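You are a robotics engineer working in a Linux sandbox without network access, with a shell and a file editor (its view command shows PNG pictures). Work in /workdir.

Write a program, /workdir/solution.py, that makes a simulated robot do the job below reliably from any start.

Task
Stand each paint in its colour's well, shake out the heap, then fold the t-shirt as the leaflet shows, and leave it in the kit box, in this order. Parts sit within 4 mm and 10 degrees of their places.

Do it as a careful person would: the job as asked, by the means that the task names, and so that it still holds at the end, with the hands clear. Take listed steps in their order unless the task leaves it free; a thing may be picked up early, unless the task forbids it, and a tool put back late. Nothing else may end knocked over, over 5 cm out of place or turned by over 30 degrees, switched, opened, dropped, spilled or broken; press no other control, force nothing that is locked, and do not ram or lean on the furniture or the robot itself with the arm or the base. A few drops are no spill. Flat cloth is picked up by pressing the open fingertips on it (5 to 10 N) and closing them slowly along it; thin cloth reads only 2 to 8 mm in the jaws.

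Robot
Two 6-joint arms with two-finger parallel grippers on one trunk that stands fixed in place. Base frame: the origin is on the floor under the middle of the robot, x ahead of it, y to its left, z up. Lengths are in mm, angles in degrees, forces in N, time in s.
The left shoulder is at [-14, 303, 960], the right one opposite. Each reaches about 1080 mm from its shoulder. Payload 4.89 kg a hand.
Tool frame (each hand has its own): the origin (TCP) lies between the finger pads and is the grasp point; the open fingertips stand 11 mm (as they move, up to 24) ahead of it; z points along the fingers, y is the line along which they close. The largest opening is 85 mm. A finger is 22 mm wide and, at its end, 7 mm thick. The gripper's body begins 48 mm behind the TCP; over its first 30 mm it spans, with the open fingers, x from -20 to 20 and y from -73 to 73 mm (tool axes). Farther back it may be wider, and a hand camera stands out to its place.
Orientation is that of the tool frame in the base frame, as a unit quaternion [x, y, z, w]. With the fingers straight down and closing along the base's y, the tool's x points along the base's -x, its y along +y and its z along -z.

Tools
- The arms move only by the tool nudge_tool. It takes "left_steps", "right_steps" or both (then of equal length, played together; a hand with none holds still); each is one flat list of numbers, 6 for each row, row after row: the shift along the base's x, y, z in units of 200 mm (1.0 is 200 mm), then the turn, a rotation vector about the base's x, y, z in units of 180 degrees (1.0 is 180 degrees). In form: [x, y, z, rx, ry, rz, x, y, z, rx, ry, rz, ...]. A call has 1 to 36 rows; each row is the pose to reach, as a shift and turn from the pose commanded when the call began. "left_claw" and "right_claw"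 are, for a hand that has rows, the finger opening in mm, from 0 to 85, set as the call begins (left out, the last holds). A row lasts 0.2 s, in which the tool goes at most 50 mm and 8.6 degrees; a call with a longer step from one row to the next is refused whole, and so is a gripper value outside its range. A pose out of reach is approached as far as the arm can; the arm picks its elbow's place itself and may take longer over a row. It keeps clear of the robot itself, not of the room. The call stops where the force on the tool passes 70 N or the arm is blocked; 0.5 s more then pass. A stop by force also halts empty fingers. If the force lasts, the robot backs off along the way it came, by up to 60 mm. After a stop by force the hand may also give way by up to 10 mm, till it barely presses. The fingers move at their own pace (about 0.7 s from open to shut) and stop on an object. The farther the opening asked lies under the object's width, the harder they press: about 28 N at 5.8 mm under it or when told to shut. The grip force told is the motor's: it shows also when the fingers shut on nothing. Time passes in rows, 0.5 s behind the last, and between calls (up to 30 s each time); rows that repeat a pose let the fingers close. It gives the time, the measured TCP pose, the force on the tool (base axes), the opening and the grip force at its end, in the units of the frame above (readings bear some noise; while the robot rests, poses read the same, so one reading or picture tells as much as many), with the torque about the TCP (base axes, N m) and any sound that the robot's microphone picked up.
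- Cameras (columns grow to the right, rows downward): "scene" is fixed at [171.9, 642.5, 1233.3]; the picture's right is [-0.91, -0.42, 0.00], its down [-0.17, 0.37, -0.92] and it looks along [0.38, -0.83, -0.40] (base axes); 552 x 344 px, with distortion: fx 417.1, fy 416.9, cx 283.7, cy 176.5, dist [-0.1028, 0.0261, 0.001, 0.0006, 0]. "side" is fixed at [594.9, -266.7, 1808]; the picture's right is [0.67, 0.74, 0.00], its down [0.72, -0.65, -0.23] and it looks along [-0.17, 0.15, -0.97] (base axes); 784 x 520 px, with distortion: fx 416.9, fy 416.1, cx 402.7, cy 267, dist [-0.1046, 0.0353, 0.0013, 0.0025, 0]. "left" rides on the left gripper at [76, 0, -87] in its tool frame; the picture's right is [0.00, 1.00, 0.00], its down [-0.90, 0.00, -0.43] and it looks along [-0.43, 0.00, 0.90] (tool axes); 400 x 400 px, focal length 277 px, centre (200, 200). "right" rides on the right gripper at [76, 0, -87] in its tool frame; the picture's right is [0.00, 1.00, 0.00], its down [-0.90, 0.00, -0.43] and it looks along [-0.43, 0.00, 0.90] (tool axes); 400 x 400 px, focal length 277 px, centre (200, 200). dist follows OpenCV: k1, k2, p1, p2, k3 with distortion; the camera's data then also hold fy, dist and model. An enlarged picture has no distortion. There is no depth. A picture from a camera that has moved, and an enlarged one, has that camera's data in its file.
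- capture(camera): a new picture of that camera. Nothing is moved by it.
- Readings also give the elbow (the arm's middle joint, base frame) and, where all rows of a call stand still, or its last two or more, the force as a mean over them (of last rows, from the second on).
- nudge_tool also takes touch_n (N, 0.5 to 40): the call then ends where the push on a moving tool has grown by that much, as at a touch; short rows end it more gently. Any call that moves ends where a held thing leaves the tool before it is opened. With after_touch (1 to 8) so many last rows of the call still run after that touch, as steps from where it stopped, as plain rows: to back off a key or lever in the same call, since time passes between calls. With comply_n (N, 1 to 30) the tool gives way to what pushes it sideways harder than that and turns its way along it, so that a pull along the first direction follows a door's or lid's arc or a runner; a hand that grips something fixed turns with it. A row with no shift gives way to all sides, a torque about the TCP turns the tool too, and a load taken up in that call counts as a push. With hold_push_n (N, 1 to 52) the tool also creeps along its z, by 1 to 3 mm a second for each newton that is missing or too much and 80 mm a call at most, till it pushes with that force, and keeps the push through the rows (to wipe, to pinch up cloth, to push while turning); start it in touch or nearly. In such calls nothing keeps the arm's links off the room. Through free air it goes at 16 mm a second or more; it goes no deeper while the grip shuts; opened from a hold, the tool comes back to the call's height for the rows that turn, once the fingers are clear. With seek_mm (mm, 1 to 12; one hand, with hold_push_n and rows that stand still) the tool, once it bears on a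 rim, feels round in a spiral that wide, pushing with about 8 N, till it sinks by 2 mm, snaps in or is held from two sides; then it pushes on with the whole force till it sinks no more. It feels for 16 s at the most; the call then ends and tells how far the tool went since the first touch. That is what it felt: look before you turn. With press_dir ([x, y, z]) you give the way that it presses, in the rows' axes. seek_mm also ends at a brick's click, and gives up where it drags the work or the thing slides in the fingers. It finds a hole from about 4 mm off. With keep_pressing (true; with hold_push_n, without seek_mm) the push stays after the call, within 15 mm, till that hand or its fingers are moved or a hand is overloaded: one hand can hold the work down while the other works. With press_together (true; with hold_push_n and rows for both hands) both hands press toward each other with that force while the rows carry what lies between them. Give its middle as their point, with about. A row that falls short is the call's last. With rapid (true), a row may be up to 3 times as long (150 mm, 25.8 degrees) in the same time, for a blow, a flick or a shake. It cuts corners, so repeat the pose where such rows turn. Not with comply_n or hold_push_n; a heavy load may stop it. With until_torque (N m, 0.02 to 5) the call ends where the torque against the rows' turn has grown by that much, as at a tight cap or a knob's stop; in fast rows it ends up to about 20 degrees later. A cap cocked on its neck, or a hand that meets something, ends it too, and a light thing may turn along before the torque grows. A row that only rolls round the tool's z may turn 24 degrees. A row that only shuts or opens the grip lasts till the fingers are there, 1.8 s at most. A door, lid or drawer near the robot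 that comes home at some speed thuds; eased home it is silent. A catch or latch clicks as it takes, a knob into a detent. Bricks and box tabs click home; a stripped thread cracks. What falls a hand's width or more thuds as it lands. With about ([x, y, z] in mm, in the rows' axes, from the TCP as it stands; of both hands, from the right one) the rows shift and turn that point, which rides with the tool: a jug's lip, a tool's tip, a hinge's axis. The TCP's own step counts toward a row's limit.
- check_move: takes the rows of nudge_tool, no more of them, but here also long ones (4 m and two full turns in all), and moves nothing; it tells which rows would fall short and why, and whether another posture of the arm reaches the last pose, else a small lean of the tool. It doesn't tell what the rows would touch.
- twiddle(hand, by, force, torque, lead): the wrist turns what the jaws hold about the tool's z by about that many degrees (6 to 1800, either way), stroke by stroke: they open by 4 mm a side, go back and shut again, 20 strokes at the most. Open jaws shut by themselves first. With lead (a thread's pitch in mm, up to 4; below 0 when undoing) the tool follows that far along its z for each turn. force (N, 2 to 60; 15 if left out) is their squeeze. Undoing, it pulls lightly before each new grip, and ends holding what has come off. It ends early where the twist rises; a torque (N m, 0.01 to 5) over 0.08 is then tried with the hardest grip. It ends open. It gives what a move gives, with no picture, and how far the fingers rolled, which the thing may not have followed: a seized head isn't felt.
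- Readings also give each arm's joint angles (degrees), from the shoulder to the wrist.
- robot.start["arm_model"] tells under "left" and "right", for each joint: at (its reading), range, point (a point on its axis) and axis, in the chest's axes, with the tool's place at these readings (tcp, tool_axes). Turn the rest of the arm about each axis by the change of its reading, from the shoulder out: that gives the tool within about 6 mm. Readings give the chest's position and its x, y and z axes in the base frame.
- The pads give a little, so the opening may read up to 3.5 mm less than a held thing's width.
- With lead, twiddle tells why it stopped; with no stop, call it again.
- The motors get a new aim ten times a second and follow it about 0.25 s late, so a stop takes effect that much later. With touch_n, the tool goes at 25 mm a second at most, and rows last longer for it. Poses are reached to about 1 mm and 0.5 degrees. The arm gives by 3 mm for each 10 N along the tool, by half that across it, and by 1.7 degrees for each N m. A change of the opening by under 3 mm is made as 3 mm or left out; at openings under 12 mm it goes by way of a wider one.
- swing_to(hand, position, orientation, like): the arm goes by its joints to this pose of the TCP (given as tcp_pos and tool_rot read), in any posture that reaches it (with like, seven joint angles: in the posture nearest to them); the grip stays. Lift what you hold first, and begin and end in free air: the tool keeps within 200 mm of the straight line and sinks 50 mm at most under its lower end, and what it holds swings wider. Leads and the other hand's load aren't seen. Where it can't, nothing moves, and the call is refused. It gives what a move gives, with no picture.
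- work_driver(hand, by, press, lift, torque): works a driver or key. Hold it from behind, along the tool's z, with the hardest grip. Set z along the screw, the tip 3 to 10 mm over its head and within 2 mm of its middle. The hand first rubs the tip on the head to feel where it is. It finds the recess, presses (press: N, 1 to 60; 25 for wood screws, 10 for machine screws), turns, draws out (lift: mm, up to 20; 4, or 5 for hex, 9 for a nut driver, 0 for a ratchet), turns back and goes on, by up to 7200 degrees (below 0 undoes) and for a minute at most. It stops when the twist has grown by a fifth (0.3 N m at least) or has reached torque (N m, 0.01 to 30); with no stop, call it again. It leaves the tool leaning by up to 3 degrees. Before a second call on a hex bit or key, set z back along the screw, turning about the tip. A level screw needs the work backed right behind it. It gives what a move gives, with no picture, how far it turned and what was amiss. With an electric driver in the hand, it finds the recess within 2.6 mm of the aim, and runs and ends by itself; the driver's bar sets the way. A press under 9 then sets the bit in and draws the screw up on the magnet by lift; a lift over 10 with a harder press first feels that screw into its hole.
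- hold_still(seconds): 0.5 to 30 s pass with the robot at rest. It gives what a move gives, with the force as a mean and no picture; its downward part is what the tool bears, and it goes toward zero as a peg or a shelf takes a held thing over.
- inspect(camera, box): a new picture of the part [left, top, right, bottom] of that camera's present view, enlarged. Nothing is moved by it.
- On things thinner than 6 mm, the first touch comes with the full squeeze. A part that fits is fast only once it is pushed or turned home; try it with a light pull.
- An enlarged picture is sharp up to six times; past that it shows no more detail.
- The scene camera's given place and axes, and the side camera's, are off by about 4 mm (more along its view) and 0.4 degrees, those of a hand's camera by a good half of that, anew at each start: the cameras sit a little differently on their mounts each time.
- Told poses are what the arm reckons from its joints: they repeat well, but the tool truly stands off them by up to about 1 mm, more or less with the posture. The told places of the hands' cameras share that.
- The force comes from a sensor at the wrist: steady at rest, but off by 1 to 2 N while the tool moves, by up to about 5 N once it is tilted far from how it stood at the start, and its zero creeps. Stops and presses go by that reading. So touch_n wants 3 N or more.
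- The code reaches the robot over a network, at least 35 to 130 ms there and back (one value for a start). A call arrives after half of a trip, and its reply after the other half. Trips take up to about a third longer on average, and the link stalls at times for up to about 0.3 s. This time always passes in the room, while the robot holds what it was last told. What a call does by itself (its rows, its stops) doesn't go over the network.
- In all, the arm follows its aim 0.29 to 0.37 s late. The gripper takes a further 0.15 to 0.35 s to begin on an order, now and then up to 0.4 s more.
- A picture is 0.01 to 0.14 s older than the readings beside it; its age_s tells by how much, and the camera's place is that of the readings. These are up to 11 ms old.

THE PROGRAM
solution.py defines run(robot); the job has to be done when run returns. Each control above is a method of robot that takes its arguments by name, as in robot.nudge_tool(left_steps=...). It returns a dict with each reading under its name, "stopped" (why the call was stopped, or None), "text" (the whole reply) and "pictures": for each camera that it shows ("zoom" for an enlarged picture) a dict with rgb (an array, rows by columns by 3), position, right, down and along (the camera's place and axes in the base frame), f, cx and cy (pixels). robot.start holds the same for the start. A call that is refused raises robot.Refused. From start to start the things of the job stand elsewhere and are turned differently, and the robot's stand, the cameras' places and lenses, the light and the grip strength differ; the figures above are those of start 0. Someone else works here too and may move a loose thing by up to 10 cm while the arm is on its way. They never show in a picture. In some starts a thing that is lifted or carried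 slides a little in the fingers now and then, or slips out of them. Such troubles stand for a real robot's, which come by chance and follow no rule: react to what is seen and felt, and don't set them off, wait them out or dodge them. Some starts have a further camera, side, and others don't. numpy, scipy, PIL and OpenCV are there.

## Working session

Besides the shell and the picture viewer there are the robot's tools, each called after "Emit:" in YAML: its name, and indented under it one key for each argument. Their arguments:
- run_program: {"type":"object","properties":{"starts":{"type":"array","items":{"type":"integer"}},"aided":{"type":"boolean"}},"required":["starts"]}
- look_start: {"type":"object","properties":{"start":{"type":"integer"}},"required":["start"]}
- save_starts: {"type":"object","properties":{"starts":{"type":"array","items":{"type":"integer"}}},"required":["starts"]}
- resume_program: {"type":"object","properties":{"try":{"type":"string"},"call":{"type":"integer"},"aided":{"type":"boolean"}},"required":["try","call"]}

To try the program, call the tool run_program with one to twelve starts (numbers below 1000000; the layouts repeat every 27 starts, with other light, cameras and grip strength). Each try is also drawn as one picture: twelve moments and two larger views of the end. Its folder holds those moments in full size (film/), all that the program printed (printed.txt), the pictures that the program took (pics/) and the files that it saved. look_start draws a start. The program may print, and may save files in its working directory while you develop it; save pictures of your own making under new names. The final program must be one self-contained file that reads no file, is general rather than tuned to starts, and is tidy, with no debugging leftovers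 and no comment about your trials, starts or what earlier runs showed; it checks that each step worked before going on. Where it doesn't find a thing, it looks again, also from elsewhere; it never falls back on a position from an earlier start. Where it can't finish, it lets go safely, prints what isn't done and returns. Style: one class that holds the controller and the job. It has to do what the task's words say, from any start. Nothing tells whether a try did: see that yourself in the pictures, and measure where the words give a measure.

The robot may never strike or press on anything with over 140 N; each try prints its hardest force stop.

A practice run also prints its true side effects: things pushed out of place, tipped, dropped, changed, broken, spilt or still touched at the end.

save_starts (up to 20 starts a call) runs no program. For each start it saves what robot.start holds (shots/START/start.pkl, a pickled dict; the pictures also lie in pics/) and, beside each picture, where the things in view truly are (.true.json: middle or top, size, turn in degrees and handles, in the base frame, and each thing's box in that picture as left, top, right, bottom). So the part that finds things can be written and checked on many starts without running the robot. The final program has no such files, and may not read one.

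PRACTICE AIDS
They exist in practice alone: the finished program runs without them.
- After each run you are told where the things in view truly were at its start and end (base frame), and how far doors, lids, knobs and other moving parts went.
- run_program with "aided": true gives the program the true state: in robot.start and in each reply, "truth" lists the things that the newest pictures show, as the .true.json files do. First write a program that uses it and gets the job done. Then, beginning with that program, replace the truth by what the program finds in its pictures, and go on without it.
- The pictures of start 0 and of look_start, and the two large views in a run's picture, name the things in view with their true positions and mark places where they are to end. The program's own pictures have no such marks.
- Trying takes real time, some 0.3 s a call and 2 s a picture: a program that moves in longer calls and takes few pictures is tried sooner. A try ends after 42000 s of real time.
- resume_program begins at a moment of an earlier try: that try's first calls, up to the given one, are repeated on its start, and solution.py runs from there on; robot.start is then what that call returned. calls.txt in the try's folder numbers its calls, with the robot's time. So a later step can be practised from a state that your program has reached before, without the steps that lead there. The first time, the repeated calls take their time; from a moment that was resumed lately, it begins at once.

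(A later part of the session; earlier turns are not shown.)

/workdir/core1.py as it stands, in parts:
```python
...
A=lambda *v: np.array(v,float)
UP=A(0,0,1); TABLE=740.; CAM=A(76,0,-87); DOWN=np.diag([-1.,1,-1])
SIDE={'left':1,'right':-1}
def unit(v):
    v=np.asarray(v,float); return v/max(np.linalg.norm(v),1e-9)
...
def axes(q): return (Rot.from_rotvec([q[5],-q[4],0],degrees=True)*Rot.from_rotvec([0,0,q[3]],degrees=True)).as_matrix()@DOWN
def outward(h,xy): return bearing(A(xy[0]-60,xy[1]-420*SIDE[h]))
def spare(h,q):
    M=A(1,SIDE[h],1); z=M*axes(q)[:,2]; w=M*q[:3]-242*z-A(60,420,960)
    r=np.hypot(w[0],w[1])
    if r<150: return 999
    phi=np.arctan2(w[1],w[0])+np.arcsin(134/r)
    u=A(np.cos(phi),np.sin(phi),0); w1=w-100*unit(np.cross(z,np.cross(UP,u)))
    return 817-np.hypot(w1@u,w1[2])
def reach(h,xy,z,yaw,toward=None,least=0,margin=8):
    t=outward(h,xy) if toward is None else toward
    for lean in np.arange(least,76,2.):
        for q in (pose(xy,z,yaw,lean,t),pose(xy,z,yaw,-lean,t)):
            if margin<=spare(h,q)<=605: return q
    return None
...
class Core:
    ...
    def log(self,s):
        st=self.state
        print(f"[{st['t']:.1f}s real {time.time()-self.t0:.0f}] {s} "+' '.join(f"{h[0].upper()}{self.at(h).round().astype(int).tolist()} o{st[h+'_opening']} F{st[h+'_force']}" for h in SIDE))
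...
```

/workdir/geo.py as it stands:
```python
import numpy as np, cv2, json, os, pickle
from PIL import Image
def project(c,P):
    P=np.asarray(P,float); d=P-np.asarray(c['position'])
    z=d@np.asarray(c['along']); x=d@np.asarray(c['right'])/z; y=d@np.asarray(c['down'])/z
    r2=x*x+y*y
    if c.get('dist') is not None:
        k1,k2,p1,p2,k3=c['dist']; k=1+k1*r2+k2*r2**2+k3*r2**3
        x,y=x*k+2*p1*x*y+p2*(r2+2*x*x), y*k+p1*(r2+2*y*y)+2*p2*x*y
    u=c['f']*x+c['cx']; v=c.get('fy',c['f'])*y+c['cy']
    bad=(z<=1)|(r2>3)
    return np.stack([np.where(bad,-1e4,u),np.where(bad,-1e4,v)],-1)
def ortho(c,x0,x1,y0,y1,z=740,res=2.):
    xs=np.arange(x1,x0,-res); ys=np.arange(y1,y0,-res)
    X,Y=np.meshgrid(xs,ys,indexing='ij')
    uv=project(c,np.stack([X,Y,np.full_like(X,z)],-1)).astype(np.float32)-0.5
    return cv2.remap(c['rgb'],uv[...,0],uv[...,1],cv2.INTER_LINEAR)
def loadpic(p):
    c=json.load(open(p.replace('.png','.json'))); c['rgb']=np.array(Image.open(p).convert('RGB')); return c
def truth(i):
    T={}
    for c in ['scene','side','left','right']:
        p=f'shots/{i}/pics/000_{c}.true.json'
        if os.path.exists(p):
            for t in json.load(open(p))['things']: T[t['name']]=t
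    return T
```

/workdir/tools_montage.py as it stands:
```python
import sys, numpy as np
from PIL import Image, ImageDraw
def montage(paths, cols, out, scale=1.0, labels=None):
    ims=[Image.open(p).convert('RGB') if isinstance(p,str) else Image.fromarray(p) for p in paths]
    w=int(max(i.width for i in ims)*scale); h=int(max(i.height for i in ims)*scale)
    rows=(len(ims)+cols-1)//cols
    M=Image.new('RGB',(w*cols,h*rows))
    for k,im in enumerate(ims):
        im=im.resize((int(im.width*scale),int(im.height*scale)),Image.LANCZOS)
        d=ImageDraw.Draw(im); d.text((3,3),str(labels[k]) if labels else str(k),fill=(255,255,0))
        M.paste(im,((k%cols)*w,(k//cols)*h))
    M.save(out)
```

```bash
cd /workdir; for s in 0 1 7 19 12 13 23 22 2 18 8 14; do echo "== $s $(grep variant runs/006_start$s/printed.txt) $(grep front runs/006_start$s/printed.txt | cut -c1-24)"; sed '/hang/q' runs/006_start$s/printed.txt | grep '^\[' | sed 's/L\[[^]]*\] o[0-9.]* F\[[^]]*\]//' ; grep -A1 hang runs/006_start$s/printed.txt | tail -1; done | cut -c1-150
python3 -c "
from tools_montage import montage
import glob, numpy as np
from PIL import Image
ims=[];lab=[]
for s in [0,1,7,19,12,13,23,22,2,18,8,14]:
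    p=sorted(glob.glob(f'runs/006_start{s}/pics/*_right.png'))[2]; ims.append(np.array(Image.open(p).convert('RGB'))[130:330,100:300]); lab.append(s)
for s in [0,1,7,19,12,13,23,22,2,18,8,14]:
    p=sorted(glob.glob(f'runs/006_start{s}/pics/*_left.png'))[2]; ims.append(np.array(Image.open(p).convert('RGB').resize((200,200)))); lab.append(s)
montage(ims,6,'view/a.png',1.3,lab)"
```

```text
== 0 variant 0 (1, 1, 0, 180) front 186 box left -5.86
[7.7s real 107] pressed  R[901, -371, 766, -53, 0, 0] o29.7 F[-0.3, 0.5, 3.8]
[9.2s real 192] fast pinch  R[901, -371, 766, -53, 0, 0] o2.3 F[0.6, 0.5, 3.0]
[18.4s real 513] hang  R[485, 104, 1233, 37, 0, 0] o2.3 F[0.2, -0.3, -0.5]
    shirt [[494, 164, 742], [462, 170, 887], [500, 121, 1203], [450, 60, 775]] [457.0, 160.0, 1009.0] 0.1 1224.0
== 1 variant 1 (0, 1, 90, 180) front 238 box left 242.3
[8.0s real 124] touch  R[861, -316, 766, -69, 0, 0] o30.1 F[-0.1, 0.4, 1.4]
[10.1s real 244] slow pinch  R[862, -316, 766, -69, 0, 0] o2.4 F[-1.4, -0.3, 7.8]
[22.7s real 548] hang  R[538, 353, 1230, 111, 17, 27] o2.4 F[0.7, -0.7, -1.3]
    shirt [[534, 341, 742], [537, 308, 883], [538, 388, 1211], [581, 361, 770]] [508.0, 301.0, 1003.0] 0.09 1228.0
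== 7 variant 7 (1, 1, -90, 180) front 192 box left 235.4
[7.0s real 93] pressed  R[895, -222, 766, -46, 0, 0] o29.6 F[-0.8, -0.4, 3.6]
[8.5s real 181] fast pinch  R[896, -222, 766, -46, 0, 0] o2.3 F[0.1, 0.7, 4.2]
[19.1s real 487] hang  R[492, 345, 1233, -47, 13, 22] o2.3 F[-1.7, 0.0, -0.5]
    shirt [[520, 315, 742], [460, 426, 894], [505, 335, 1207], [479, 320, 779]] [420.0, 320.0, 1014.0] 0.11 1226.0
== 19 variant 19 (0, 1, 0, 250) front 240 box left 196.8
[7.8s real 118] touch  R[883, -282, 767, -67, 0, 0] o30.0 F[-0.6, 0.5, 1.1]
[9.9s real 232] slow pinch  R[883, -282, 766, -67, 0, 0] o2.4 F[-1.3, -0.2, 7.9]
[19.6s real 485] hang  R[539, 306, 1231, 23, 14, 21] o2.4 F[-0.6, 0.0, -0.7]
    shirt [[600, 344, 742], [541, 362, 880], [566, 321, 1208], [508, 238, 768]] [599.0, 256.0, 1008.0] 0.1 1231.0
== 12 variant 12 (1, 1, 90, 250) front 184 box left 104.0
[6.8s real 96] pressed  R[845, -222, 766, -56, 0, 0] o30.0 F[-0.7, -1.3, 4.0]
[8.4s real 186] fast pinch  R[846, -221, 766, -56, 0, 0] o2.4 F[0.4, 0.2, 4.0]
[19.5s real 485] hang  R[483, 213, 1233, 124, 3, 5] o2.4 F[-0.2, -0.6, 0.1]
    shirt [[447, 172, 742], [429, 159, 886], [475, 237, 1200], [541, 194, 774]] [459.0, 140.0, 1011.0] 0.1 1224.0
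== 13 variant 13 (0, 1, -90, 250) front 194 box left 185.9
[6.7s real 136] touch  R[870, -159, 766, -47, 0, 0] o30.4 F[-0.6, -0.6, 1.9]
[8.8s real 247] slow pinch  R[870, -158, 765, -47, 0, 0] o2.4 F[0.7, 0.5, 7.3]
[17.5s real 522] hang  R[494, 296, 1232, -47, 10, 17] o2.4 F[0.6, -0.4, -1.8]
    shirt [[534, 310, 742], [521, 376, 888], [510, 292, 1199], [465, 315, 778]] [487.0, 381.0, 1013.0] 0.09 1224.0
== 23 variant 23 (1, 0, 0, 180) front 286 box left 351.2
[6.4s real 86] pressed  R[964, -100, 767, 19, 12, 4] o30.4 F[-1.4, 0.4, 0.0]
[12.1s real 325] fast pinch  R[964, -99, 767, 19, 12, 4] o0.7 F[-1.2, 0.2, 0.4]
[15.4s real 406] touch  R[964, -99, 766, 19, 11, 4] o29.5 F[-1.3, 0.8, 0.7]
[21.3s real 533] slow pinch  R[965, -98, 766, 19, 11, 4] o1.3 F[-0.3, 1.6, 7.7]
[32.3s real 587] hang  R[586, 460, 1230, 34, 33, 55] o0.0 F[-1.9, 1.4, 3.4]
    shirt [[869, 10, 741], [942, 9, 741], [994, -104, 741], [901, 88, 745]] [1029.0, -25.0, 745.0] 0.21 849.0
== 22 variant 22 (0, 0, 90, 180) front 290 box left 282.5
[8.3s real 176] touch  R[990, -226, 766, 21, 7, 3] o30.0 F[-0.7, -0.3, 1.8]
[10.0s real 270] slow pinch  R[990, -225, 766, 21, 7, 3] o2.4 F[0.0, 0.2, 6.3]
[20.5s real 565] hang  R[590, 392, 1231, 126, 25, 38] o1.9 F[-1.2, -1.2, -0.9]
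    shirt [[572, 356, 742], [624, 453, 885], [590, 419, 1213], [618, 431, 755]] [578.0, 359.0, 983.0] 0.08 1222.0
== 2 variant 2 (1, 0, -90, 180) front 236 box left 217.9
[7.5s real 101] pressed  R[929, -44, 766, 42, 6, 5] o30.4 F[0.3, 0.6, 1.3]
[9.0s real 184] fast pinch  R[929, -44, 766, 42, 6, 5] o2.1 F[-0.1, 0.7, 1.5]
[19.2s real 523] hang  R[536, 328, 1234, -33, 15, 24] o2.1 F[0.1, 0.4, -0.9]
    shirt [[538, 401, 742], [575, 297, 885], [557, 333, 1206], [561, 305, 757]] [512.0, 379.0, 982.0] 0.1 1219.0
== 18 variant 18 (0, 0, 0, 250) front 238 box left 304.9
[7.0s real 142] touch  R[958, -69, 766, 25, 11, 5] o30.2 F[0.1, 0.4, 0.6]
[8.7s real 230] slow pinch  R[959, -68, 766, 25, 11, 5] o0.0 F[-1.2, 1.7, 7.3]
[10.1s real 299] hang  R[947, -57, 803, 25, 11, 5] o0.0 F[-0.3, 0.6, -0.7]
    shirt [[854, 31, 741], [927, 36, 741], [989, -72, 741], [879, 112, 741]] [1017.0, 10.0, 745.0] 0.21 849.0
== 8 variant 8 (1, 0, 90, 250) front 240 box left 187.0
[6.3s real 101] pressed  R[917, -72, 765, 40, 1, 1] o30.4 F[0.7, 1.1, 1.7]
[12.0s real 391] fast pinch  R[918, -73, 766, 40, 2, 1] o3.2 F[-0.2, 0.6, 3.8]
[21.3s real 609] hang  R[540, 297, 1233, 145, 13, 20] o2.6 F[0.3, 0.6, 0.2]
    shirt [[529, 281, 742], [558, 355, 883], [536, 316, 1204], [544, 344, 753]] [566.0, 265.0, 977.0] 0.1 1221.0
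== 14 variant 14 (0, 0, -90, 250) front 238 box left 329.4
[7.0s real 133] touch  R[931, -223, 766, 30, 0, 0] o30.0 F[-0.5, -0.6, 0.9]
[12.9s real 391] slow pinch  R[931, -223, 766, 30, 0, 0] o3.0 F[-0.2, 0.4, 6.5]
[23.0s real 606] hang  R[537, 440, 1230, -45, 24, 44] o2.7 F[-2.1, -1.7, 1.5]
    shirt [[600, 447, 741], [520, 421, 884], [561, 444, 1211], [520, 429, 759]] [591.0, 493.0, 986.0] 0.1 1219.0
```

View /workdir/view/a.png

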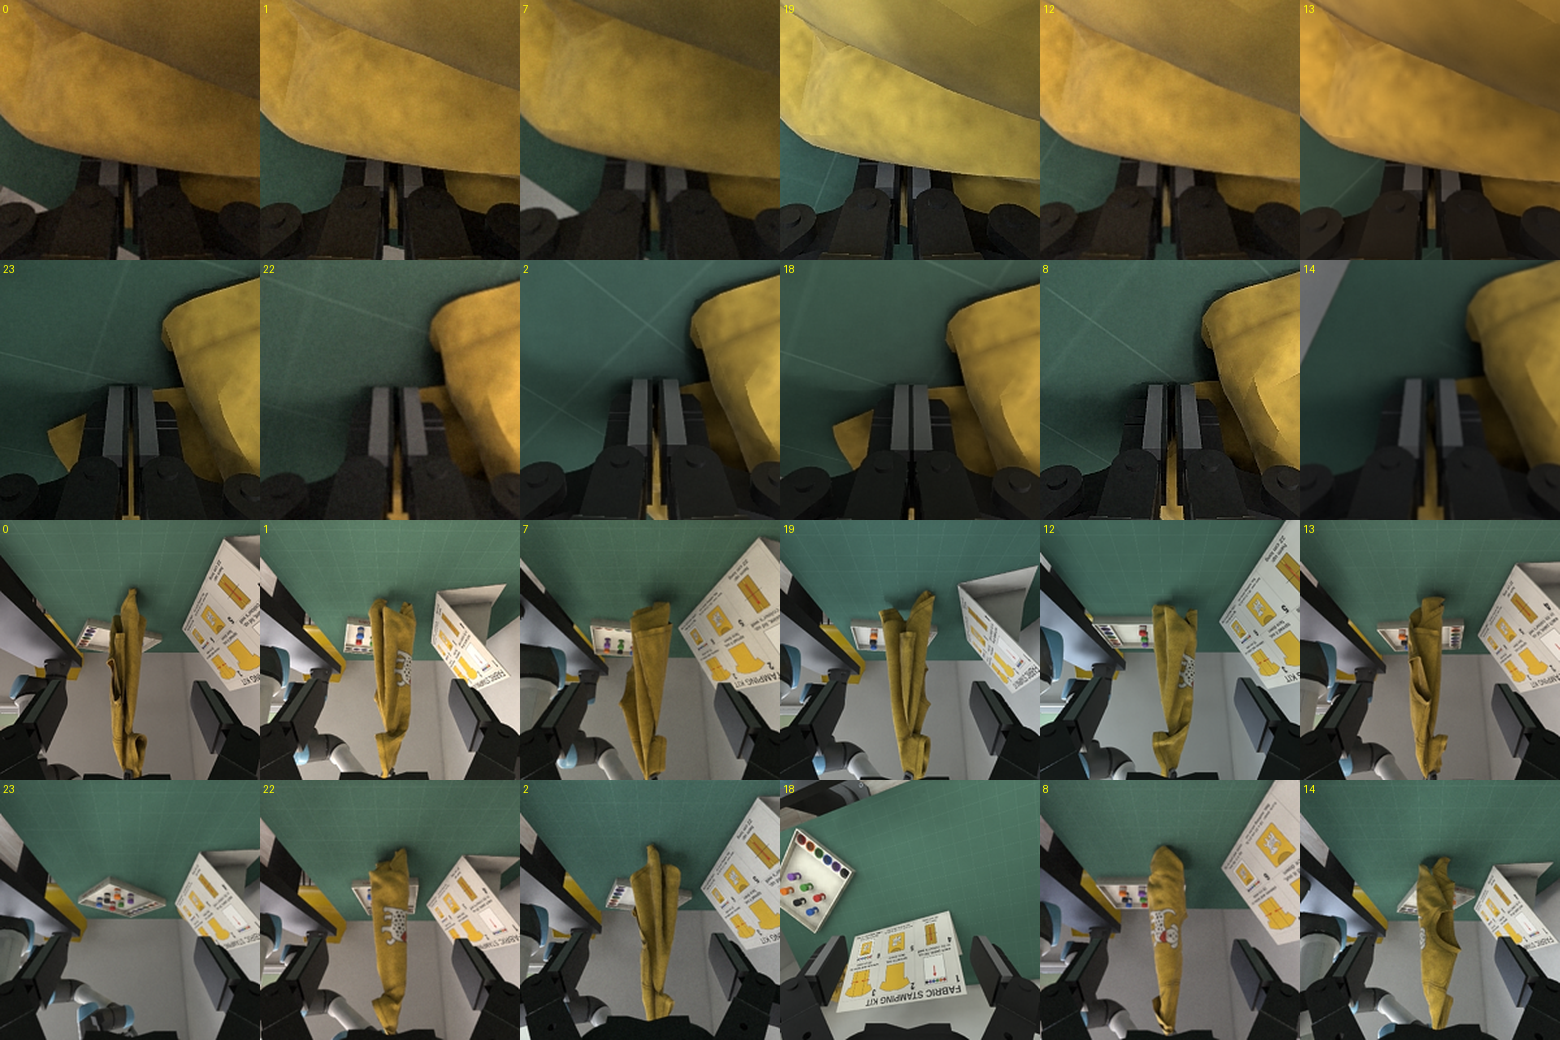

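```bash
cd /workdir; python3 -c "
from tools_montage import montage
import glob, numpy as np, re, cv2, ast
from geo import *
ims=[];lab=[]
for s in [0,1,7,19,12,13,22,2,8,14]:
    p=sorted(glob.glob(f'runs/006_start{s}/pics/*_side.png'))[-1]
    c=loadpic(p)
    L=open(f'runs/006_start{s}/printed.txt').read().split('\n'); i=[k for k,l in enumerate(L) if '] laid' in l][0]
    oc=np.array(ast.literal_eval(L[i+1][10:L[i+1].index(']]')+2])); m=(oc.max(0)+oc.min(0))/2
    if s!=7:
        p=sorted(glob.glob(f'runs/006_start{s}/pics/*_left.png'))[-1]
        if s not in (22,14): c=loadpic(p)
    im=ortho(c,m[0]-280,m[0]+280,m[1]-280,m[1]+280,745,1.5).copy()
    for k,q in enumerate(oc): cv2.putText(im,str(k+1),(int((m[1]+280-q[1])/1.5),int((m[0]+280-q[0])/1.5)),0,0.5,(255,0,0),1)
    ims.append(im); lab.append(s)
ims+= [np.array(Image.open(p).convert('RGB').resize((373,232))) for p in sorted(glob.glob('runs/006_start7/pics/*_scene.png'))[-2:]]
montage(ims,4,'view/a.png',1,lab+['',''])"
```

```text
(no output)
```

View /workdir/view/a.png

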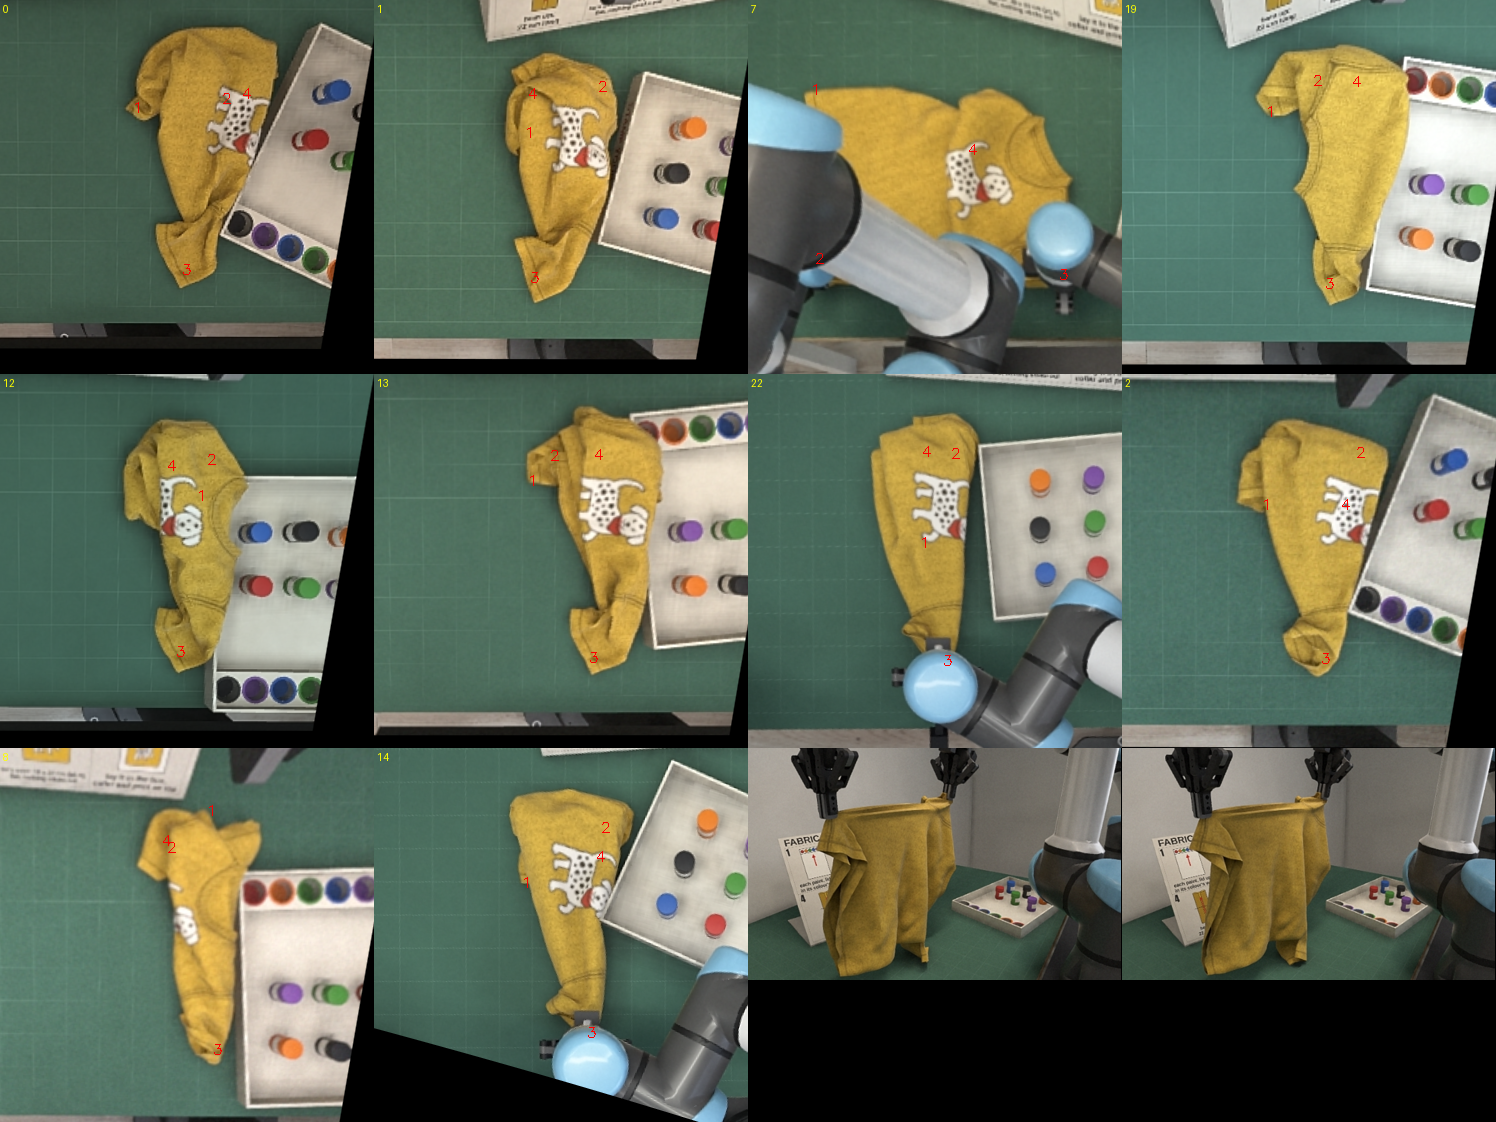

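```bash
cd /workdir
python3 - <<'EOF'
s=open('core1.py').read()
a=s.index('def spare('); b=s.index('def reach(')
s=s[:a]+'''def limb(h,q):
    R=axes(q); z=R[:,2]; base=A(60,420*SIDE[h],960); w3=q[:3]-242*z; d=w3-base
    r=np.hypot(d[0],d[1]); phi=np.arctan2(d[1],d[0])+SIDE[h]*np.arcsin(min(134/r,1))
    u=A(np.cos(phi),np.sin(phi),0); n=np.cross(UP,u)
    w2=w3-100*unit(np.cross(z,n)); n=n*SIDE[h]; w1=w2+134*n; span=np.linalg.norm(w1-base)
    e=np.arctan2((w1-base)@u,(w1-base)[2])-np.arccos(np.clip((span**2+425**2-392**2)/(2*425*span),-1,1))
    elbow=base+425*(np.sin(e)*u+np.cos(e)*UP)
    upper=[(base-160*UP,base+10*UP,65),(base,base-150*n,60),(base-138*n,elbow-138*n,50),(elbow-150*n,elbow,58)]
    lower=[(elbow,w1,42),(w1+20*n,w2,42),(w2-20*unit(w3-w2),w3,42),(w3-20*z,q[:3]-75*z,42),(q[:3]+R@CAM,q[:3]+R@A(40,0,-110),25),(q[:3]+R@A(0,45,-55),q[:3]+R@A(0,-45,-55),22)]
    f=np.linspace(0,1,8)[:,None]
    balls=np.concatenate([np.c_[a+(b-a)*f,np.full(8,k)] for a,b,k in upper+lower])
    return balls,817-span,np.degrees(phi),abs(z@n)
def gap(a,b): return (np.linalg.norm(a[:,None,:3]-b[None,:,:3],axis=2)-a[:,None,3]-b[None,:,3]).min()
def spare(h,q): return limb(h,q)[1]
def selfgap(h,q):
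    b=limb(h,q)[0]; return gap(b[:24],b[40:])
'''+s[b:]
open('core1.py','w').write(s)
EOF
python3 - <<'EOF'
from core1 import *
import re,glob,ast
seen=set()
for f in sorted(glob.glob('runs/006*/printed.txt')):
    L=open(f).read().split('\n')
    for i,l in enumerate(L):
        m=re.search(r'\] (.*?) L(\[.*?\]).* R(\[.*?\])',l)
        if not m: continue
        a,b=A(*ast.literal_eval(m[2])),A(*ast.literal_eval(m[3]))
        short='SHORT' in L[i-1]
        g=gap(limb('left',a)[0],limb('right',b)[0])
        if (short and m[1] in('clear','part laid','touch')) or (m[1]=='laid'): print(f[14:17],m[1][:6],'SHORT' if short else 'ok',round(g),round(selfgap('left',a)),round(spare('left',a)),end=' | ')
    print()
EOF
```

```text
0/p part l SHORT 0 265 325 | 0/p touch SHORT -1 265 326 | 0/p laid ok 226 86 605 | 
1/p part l SHORT 1 264 328 | 1/p touch SHORT 6 263 331 | 1/p laid ok 37 108 578 | 
12/ part l SHORT 11 254 355 | 12/ touch SHORT -9 249 369 | 12/ laid ok 160 87 603 | 
13/ part l SHORT -13 253 358 | 13/ touch SHORT 12 229 404 | 13/ laid ok 103 86 602 | 
14/ part l SHORT -11 269 314 | 14/ touch SHORT 21 250 366 | 14/ laid ok 10 186 477 | 14/ clear SHORT 12 190 469 | 
18/ part l SHORT -3 268 316 | 
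19/ part l SHORT -10 266 324 | 19/ touch SHORT -11 265 325 | 19/ laid ok 99 105 581 | 
2/p part l SHORT -10 264 327 | 2/p touch SHORT 2 252 361 | 2/p laid ok 81 116 568 | 
22/ part l SHORT 12 275 285 | 22/ touch SHORT 12 275 285 | 22/ laid ok 54 160 511 | 22/ clear SHORT 12 183 478 | 
23/ part l SHORT -9 277 278 | 
7/p part l SHORT -14 253 358 | 7/p laid ok 22 90 598 | 7/p clear SHORT 23 99 588 | 
8/p part l SHORT -7 266 323 | 8/p touch SHORT -2 265 324 | 8/p laid ok 106 99 588 | 
```

```bash
cd /workdir && ls && cat core1.py && cat exp.py
```

```text
core0.py
core1.py
exp.py
fake.py
geo.py
pics
runs
shots
solution.py
start0
t1.py
tools_montage.py
view
import numpy as np, cv2, time
from scipy.spatial.transform import Rotation as Rot
A=lambda *v: np.array(v,float)
UP=A(0,0,1); TABLE=740.; CAM=A(76,0,-87); DOWN=np.diag([-1.,1,-1])
SIDE={'left':1,'right':-1}
def unit(v):
    v=np.asarray(v,float); return v/max(np.linalg.norm(v),1e-9)
def heading(a): return A(np.cos(np.radians(a)),np.sin(np.radians(a)))
def bearing(v): return np.degrees(np.arctan2(v[1],v[0]))
def wrap(a,period=360): return (a+period/2)%period-period/2
def pose(xy,z,yaw=0,lean=0,toward=None):
    return A(xy[0],xy[1],z,yaw,*(lean*heading(yaw if toward is None else toward)))
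def axes(q): return (Rot.from_rotvec([q[5],-q[4],0],degrees=True)*Rot.from_rotvec([0,0,q[3]],degrees=True)).as_matrix()@DOWN
def outward(h,xy): return bearing(A(xy[0]-60,xy[1]-420*SIDE[h]))
def limb(h,q):
    R=axes(q); z=R[:,2]; base=A(60,420*SIDE[h],960); w3=q[:3]-242*z; d=w3-base
    r=np.hypot(d[0],d[1]); phi=np.arctan2(d[1],d[0])+SIDE[h]*np.arcsin(min(134/r,1))
    u=A(np.cos(phi),np.sin(phi),0); n=np.cross(UP,u)
    w2=w3-100*unit(np.cross(z,n)); n=n*SIDE[h]; w1=w2+134*n; span=np.linalg.norm(w1-base)
    e=np.arctan2((w1-base)@u,(w1-base)[2])-np.arccos(np.clip((span**2+425**2-392**2)/(2*425*span),-1,1))
    elbow=base+425*(np.sin(e)*u+np.cos(e)*UP)
    upper=[(base-160*UP,base+10*UP,65),(base,base-150*n,60),(base-138*n,elbow-138*n,50),(elbow-150*n,elbow,58)]
    lower=[(elbow,w1,42),(w1+20*n,w2,42),(w2-20*unit(w3-w2),w3,42),(w3-20*z,q[:3]-75*z,42),(q[:3]+R@CAM,q[:3]+R@A(40,0,-110),25),(q[:3]+R@A(0,45,-55),q[:3]+R@A(0,-45,-55),22)]
    f=np.linspace(0,1,8)[:,None]
    balls=np.concatenate([np.c_[a+(b-a)*f,np.full(8,k)] for a,b,k in upper+lower])
    return balls,817-span,np.degrees(phi),abs(z@n)
def gap(a,b): return (np.linalg.norm(a[:,None,:3]-b[None,:,:3],axis=2)-a[:,None,3]-b[None,:,3]).min()
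def spare(h,q): return limb(h,q)[1]
def selfgap(h,q):
    b=limb(h,q)[0]; return gap(b[:24],b[40:])
def reach(h,xy,z,yaw,toward=None,least=0,margin=8):
    t=outward(h,xy) if toward is None else toward
    for lean in np.arange(least,76,2.):
        for q in (pose(xy,z,yaw,lean,t),pose(xy,z,yaw,-lean,t)):
            if margin<=spare(h,q)<=605: return q
    return None
def project(c,P):
    d=np.asarray(P,float)-c['position']
    z=d@c['along']; x=d@c['right']/z; y=d@c['down']/z
    r2=x*x+y*y
    if c.get('dist') is not None:
        k1,k2,p1,p2,k3=c['dist']; k=1+k1*r2+k2*r2**2+k3*r2**3
        x,y=x*k+2*p1*x*y+p2*(r2+2*x*x), y*k+p1*(r2+2*y*y)+2*p2*x*y
    uv=np.stack([c['f']*x+c['cx'],c.get('fy',c['f'])*y+c['cy']],-1)
    uv[(z<=1)|(r2>3)]=-1e4
    return uv
def sample(c,X,Y,z):
    uv=project(c,np.stack([X,Y,np.full_like(X,z)],-1)).astype(np.float32)-0.5
    return cv2.remap(c['rgb'],uv[...,0],uv[...,1],cv2.INTER_LINEAR)
def chroma(im):
    im=cv2.GaussianBlur(im.astype(np.float32),(0,0),1); return im/(im.sum(-1,keepdims=True)+12)
def green(im):
    c=chroma(im); return c[...,1]-c[...,0]>0.06
def yellow(im):
    c=chroma(im); return (c[...,0]-c[...,2]>0.2)&(c[...,1]-c[...,2]>0.12)
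class Core:
    def __init__(self,robot):
        self.robot=robot; self.state=robot.start; self.t0=time.time()
        self.truth={t['name']:t for t in robot.start.get('truth',[])}
    def call(self,name,**kw):
        r=getattr(self.robot,name)(**kw)
        if 'left_tcp_pos' in r: self.state=r
        if r.get('truth'): self.truth.update({t['name']:t for t in r['truth']})
        if r.get('stopped') and 'as much as was asked' not in r['stopped']: print('  stopped:',r['stopped'])
        return r
    def at(self,h):
        p=self.state[h+'_tcp_pos']; R=Rot.from_quat(self.state[h+'_tool_rot']).as_matrix(); z=R[:,2]
        lean=np.degrees(np.arccos(np.clip(-z[2],-1,1)))*unit(z[:2])
        x=Rot.from_rotvec([-lean[1],lean[0],0],degrees=True).apply(-R[:,0])
        j=self.state[h+'_joint angles']; near=SIDE[h]*(j[6]-j[0])
        return A(*p,near+wrap(bearing(x)-near),*lean)
    def log(self,s):
        st=self.state
        print(f"[{st['t']:.1f}s real {time.time()-self.t0:.0f}] {s} "+' '.join(f"{h[0].upper()}{self.at(h).round().astype(int).tolist()} o{st[h+'_opening']} F{st[h+'_force']}" for h in SIDE))
    def shirt(self):
        t=self.truth.get('yellow t-shirt')
        if t: print('    shirt',np.int32(t['own_corners']).tolist(),t['neck'],t['lies_open'],t['top_z'])
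        return t
    def play(self,paths,claws={},**kw):
        n=len(next(iter(paths.values())))
        start={h:self.at(h) for h in paths}
        for i in range(0,n,36):
            args=dict(kw)
            for h,path in paths.items():
                q0=start[h] if i==0 else path[i-1]; R0=axes(q0)
                args[h+'_steps']=[float(v) for q in path[i:i+36] for v in (*((q-q0)[:3]/200),*(Rot.from_matrix(axes(q)@R0.T).as_rotvec()/np.pi))]
                if h in claws: args[h+'_claw']=float(claws[h])
            r=self.call('nudge_tool',**args)
            if r['stopped']: return r
        for h in paths:
            e=self.at(h)-paths[h][-1]
            if np.abs(e).max()>6 and 'hold_push_n' not in kw: print('  SHORT',h,e.round(),r['text'].split('\n')[-1])
        return r
    def move(self,goals,step=45,claws={},rest=0,**kw):
        goals={h:(g if isinstance(g,list) else [g]) for h,g in goals.items()}
        paths={h:[self.at(h)] for h in goals}
        for k in range(max(map(len,goals.values()))):
            legs={h:g[min(k,len(g)-1)]-paths[h][-1] for h,g in goals.items()}
            n=int(np.ceil(max(max(np.linalg.norm(d[:3])/step,(abs(d[3])+np.linalg.norm(d[4:]))/8.2,1e-3) for d in legs.values())))
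            for h,d in legs.items():
                q=paths[h][-1]; paths[h]+=[q+d*i/n for i in range(1,n+1)]
        return self.play({h:p[1:]+p[-1:]*rest for h,p in paths.items()},claws,**kw)
    def grip(self,claws,rows=1,**kw):
        for h,v in claws.items(): kw.update({h+'_claw':float(v),h+'_steps':[0.]*6*rows})
        return self.call('nudge_tool',**kw)
    def snap(self,cam): return self.call('capture',camera=cam)['pictures'][cam]
    def zoom(self,cam,box): return self.call('inspect',camera=cam,box=[int(b) for b in box])['pictures']['zoom']
    def over(self,xy,height,yaw=0,lean=-12):
        q=pose(xy,TABLE+height,yaw,lean); q[:3]-=axes(q)@CAM; return q
HEAPS={0:(874,-281),1:(858,-222),7:(855,-136),19:(877,-187),12:(821,-130),13:(832,-72),23:(948,6),22:(969,-122),2:(873,46),18:(933,34),8:(862,17),14:(891,-125)}
#        start: (fast, across, spin, partial-lay direction)
VAR={0:(1,1,0,180),1:(0,1,90,180),7:(1,1,-90,180),19:(0,1,0,250),12:(1,1,90,250),13:(0,1,-90,250),23:(1,0,0,180),22:(0,0,90,180),2:(1,0,-90,180),18:(0,0,0,250),8:(1,0,90,250),14:(0,0,-90,250)}
def pinch(c,h,q,fast,width=30):
    lean=np.radians(np.linalg.norm(q[4:])); z=axes(q)[:,2]
    q=q.copy(); q[2]=TABLE+11*np.sin(lean); q[:3]-=23*z
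    up=A(0,0,1,0,0,0)
    c.move({h:[q+70*up,q+16*up]},claws={h:width})
    if fast:
        c.move({h:q+1.5*up},step=8); c.log('pressed')
        c.grip({h:0}); c.log('fast pinch')
        if c.state[h+'_opening']>1.8: return
        c.move({h:q+16*up},claws={h:width})
    c.move({h:q-4*up},step=5,touch_n=4); c.log('touch')
    c.grip({h:0},2,hold_push_n=7); c.log('slow pinch')
def run(robot):
    c=Core(robot); T=c.truth; t=c.shirt(); up=A(0,0,1,0,0,0)
    k=min(HEAPS,key=lambda k:np.linalg.norm(A(*HEAPS[k])-t['centre'][:2])); fast,across,spin,lay=VAR[k]; print('variant',k,VAR[k])
    ctr=A(*t['centre'][:2]); a=bearing(A(*t['neck'][:2])-ctr); s=a-35
    c.move({'left':c.over((480,580),720),'right':reach('right',ctr+A(-90,-60),1060,0)})
    pic=c.snap('left'); c.snap('right')
    X,Y=np.meshgrid(np.arange(100,500,2.),np.arange(450,750,4.),indexing='ij')
    xf=100+2*np.argmax(green(sample(pic,X,Y,TABLE)).mean(1)>.7)
    b=T['kit box']; yb=max((A(*b['centre'][:2])+i*128*heading(b['yaw'])+j*169*heading(b['yaw']+90))[1] for i in(-1,1) for j in(-1,1))
    print('front',xf,'box left',yb)
    p=A(*t['own_corners'][2][:2])
    if across: q=pose(p-heading(s)*18-heading(s+90)*6,765,s)
    else:
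        g=p-heading(s)*10-heading(s+90)*16; q=reach('right',g,760,s+90-15,s+90-15,margin=6)
    print('grasp',q)
    pinch(c,'right',q,fast); c.snap('right')
    y0=c.at('right')[3]
    spot=A(xf+300,yb+110)
    hi=reach('right',spot,1235,s+90+spin)
    mid=reach('right',(spot+ctr)/2-A(100,60),1290,(y0+hi[3])/2)
    c.move({'right':[reach('right',ctr-A(40,40),1000,y0),reach('right',ctr-A(130,70),1250,y0),mid,hi],'left':pose(spot+A(0,380),1080,-90,45)},rest=2); c.log('hang')
    c.snap('left'); c.snap('scene'); t=c.shirt()
    low=min(p[2] for p in t['own_corners'])-TABLE
    d=heading(lay); z0=hi[2]-low
    path=[reach('right',spot+d*x,z0-z,hi[3]) for x,z in [(10,0),(50,25),(130,90),(290,215)]]
    c.move({'right':path,'left':c.over(spot+A(0,80),400,-90,-5)},step=35); c.log('part laid')
    pic=c.snap('left'); c.snap('side'); t=c.shirt()
    p=A(*t['own_corners'][3][:2])
    X,Y=np.meshgrid(p[0]+np.arange(-35,36.),p[1]+np.arange(-35,36.),indexing='ij')
    m=yellow(sample(pic,X,Y,TABLE+4))&(np.hypot(X-p[0],Y-p[1])<35)
    inw=unit(A(X[m].mean(),Y[m].mean())-p); g=p+inw*14
    yaw=wrap(bearing(A(*t['neck'][:2])-p)+45,180)-45
    pinch(c,'left',pose(g,765,yaw),fast); c.snap('left')
    yc=yb+245; half=200; xs=xf+330
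    def pair(x,z,half=half): return {'left':reach('left',(x,yc+half),z,-90),'right':reach('right',(x,yc-half),z,90 if across else 0,least=10)}
    c.move({'left':[c.at('left')+150*up,pair(xs-60,1130,170)['left']],'right':[c.at('right'),pair(xs-60,1130,170)['right']]}); c.log('both up'); c.shirt()
    f0={h:A(*c.state[h+'_force']) for h in SIDE}
    for half in (185,195,205,215,225):
        c.move(pair(xs-60,1130,half)); c.log('stretch %d'%half)
        if np.mean([-SIDE[h]*(c.state[h+'_force'][1]-f0[h][1]) for h in SIDE])>1.5: break
    c.snap('scene'); c.snap('side'); c.shirt()
    now={h:c.at(h) for h in SIDE}
    c.play({h:[now[h]+A(x,0,z,0,0,0) for x,z in [(-70,30),(0,0),(-70,30),(0,0),(-70,30),(0,0),(0,0)]] for h in SIDE},rapid=True); c.log('shaken')
    c.snap('scene'); t=c.shirt()
    drop=1130-min(p[2] for p in t['own_corners'][:2]); print('drop',drop)
    x1=xf+75; x0=x1+drop
    way=[pair(x0+20,TABLE+drop+20,half)]+[pair(x0+20-(drop+20)*f,TABLE+max(35,drop*(1-g)),half) for f,g in [(.15,.05),(.5,.42),(.9,.9),(1,1)]]
    c.move({h:[w[h] for w in way] for h in SIDE},step=35); c.log('laid'); c.snap('side'); c.shirt()
    c.grip({'left':30,'right':30})
    c.move({'left':[c.at('left')+100*up,c.over((xf+230,yc),650)],'right':[c.at('right')+100*up,pose((400,-100),1100,20)]},claws={'left':40}); c.log('clear')
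    c.grip({'left':85}); c.snap('left'); c.shirt(); c.zoom('left',(50,0,350,260))
```

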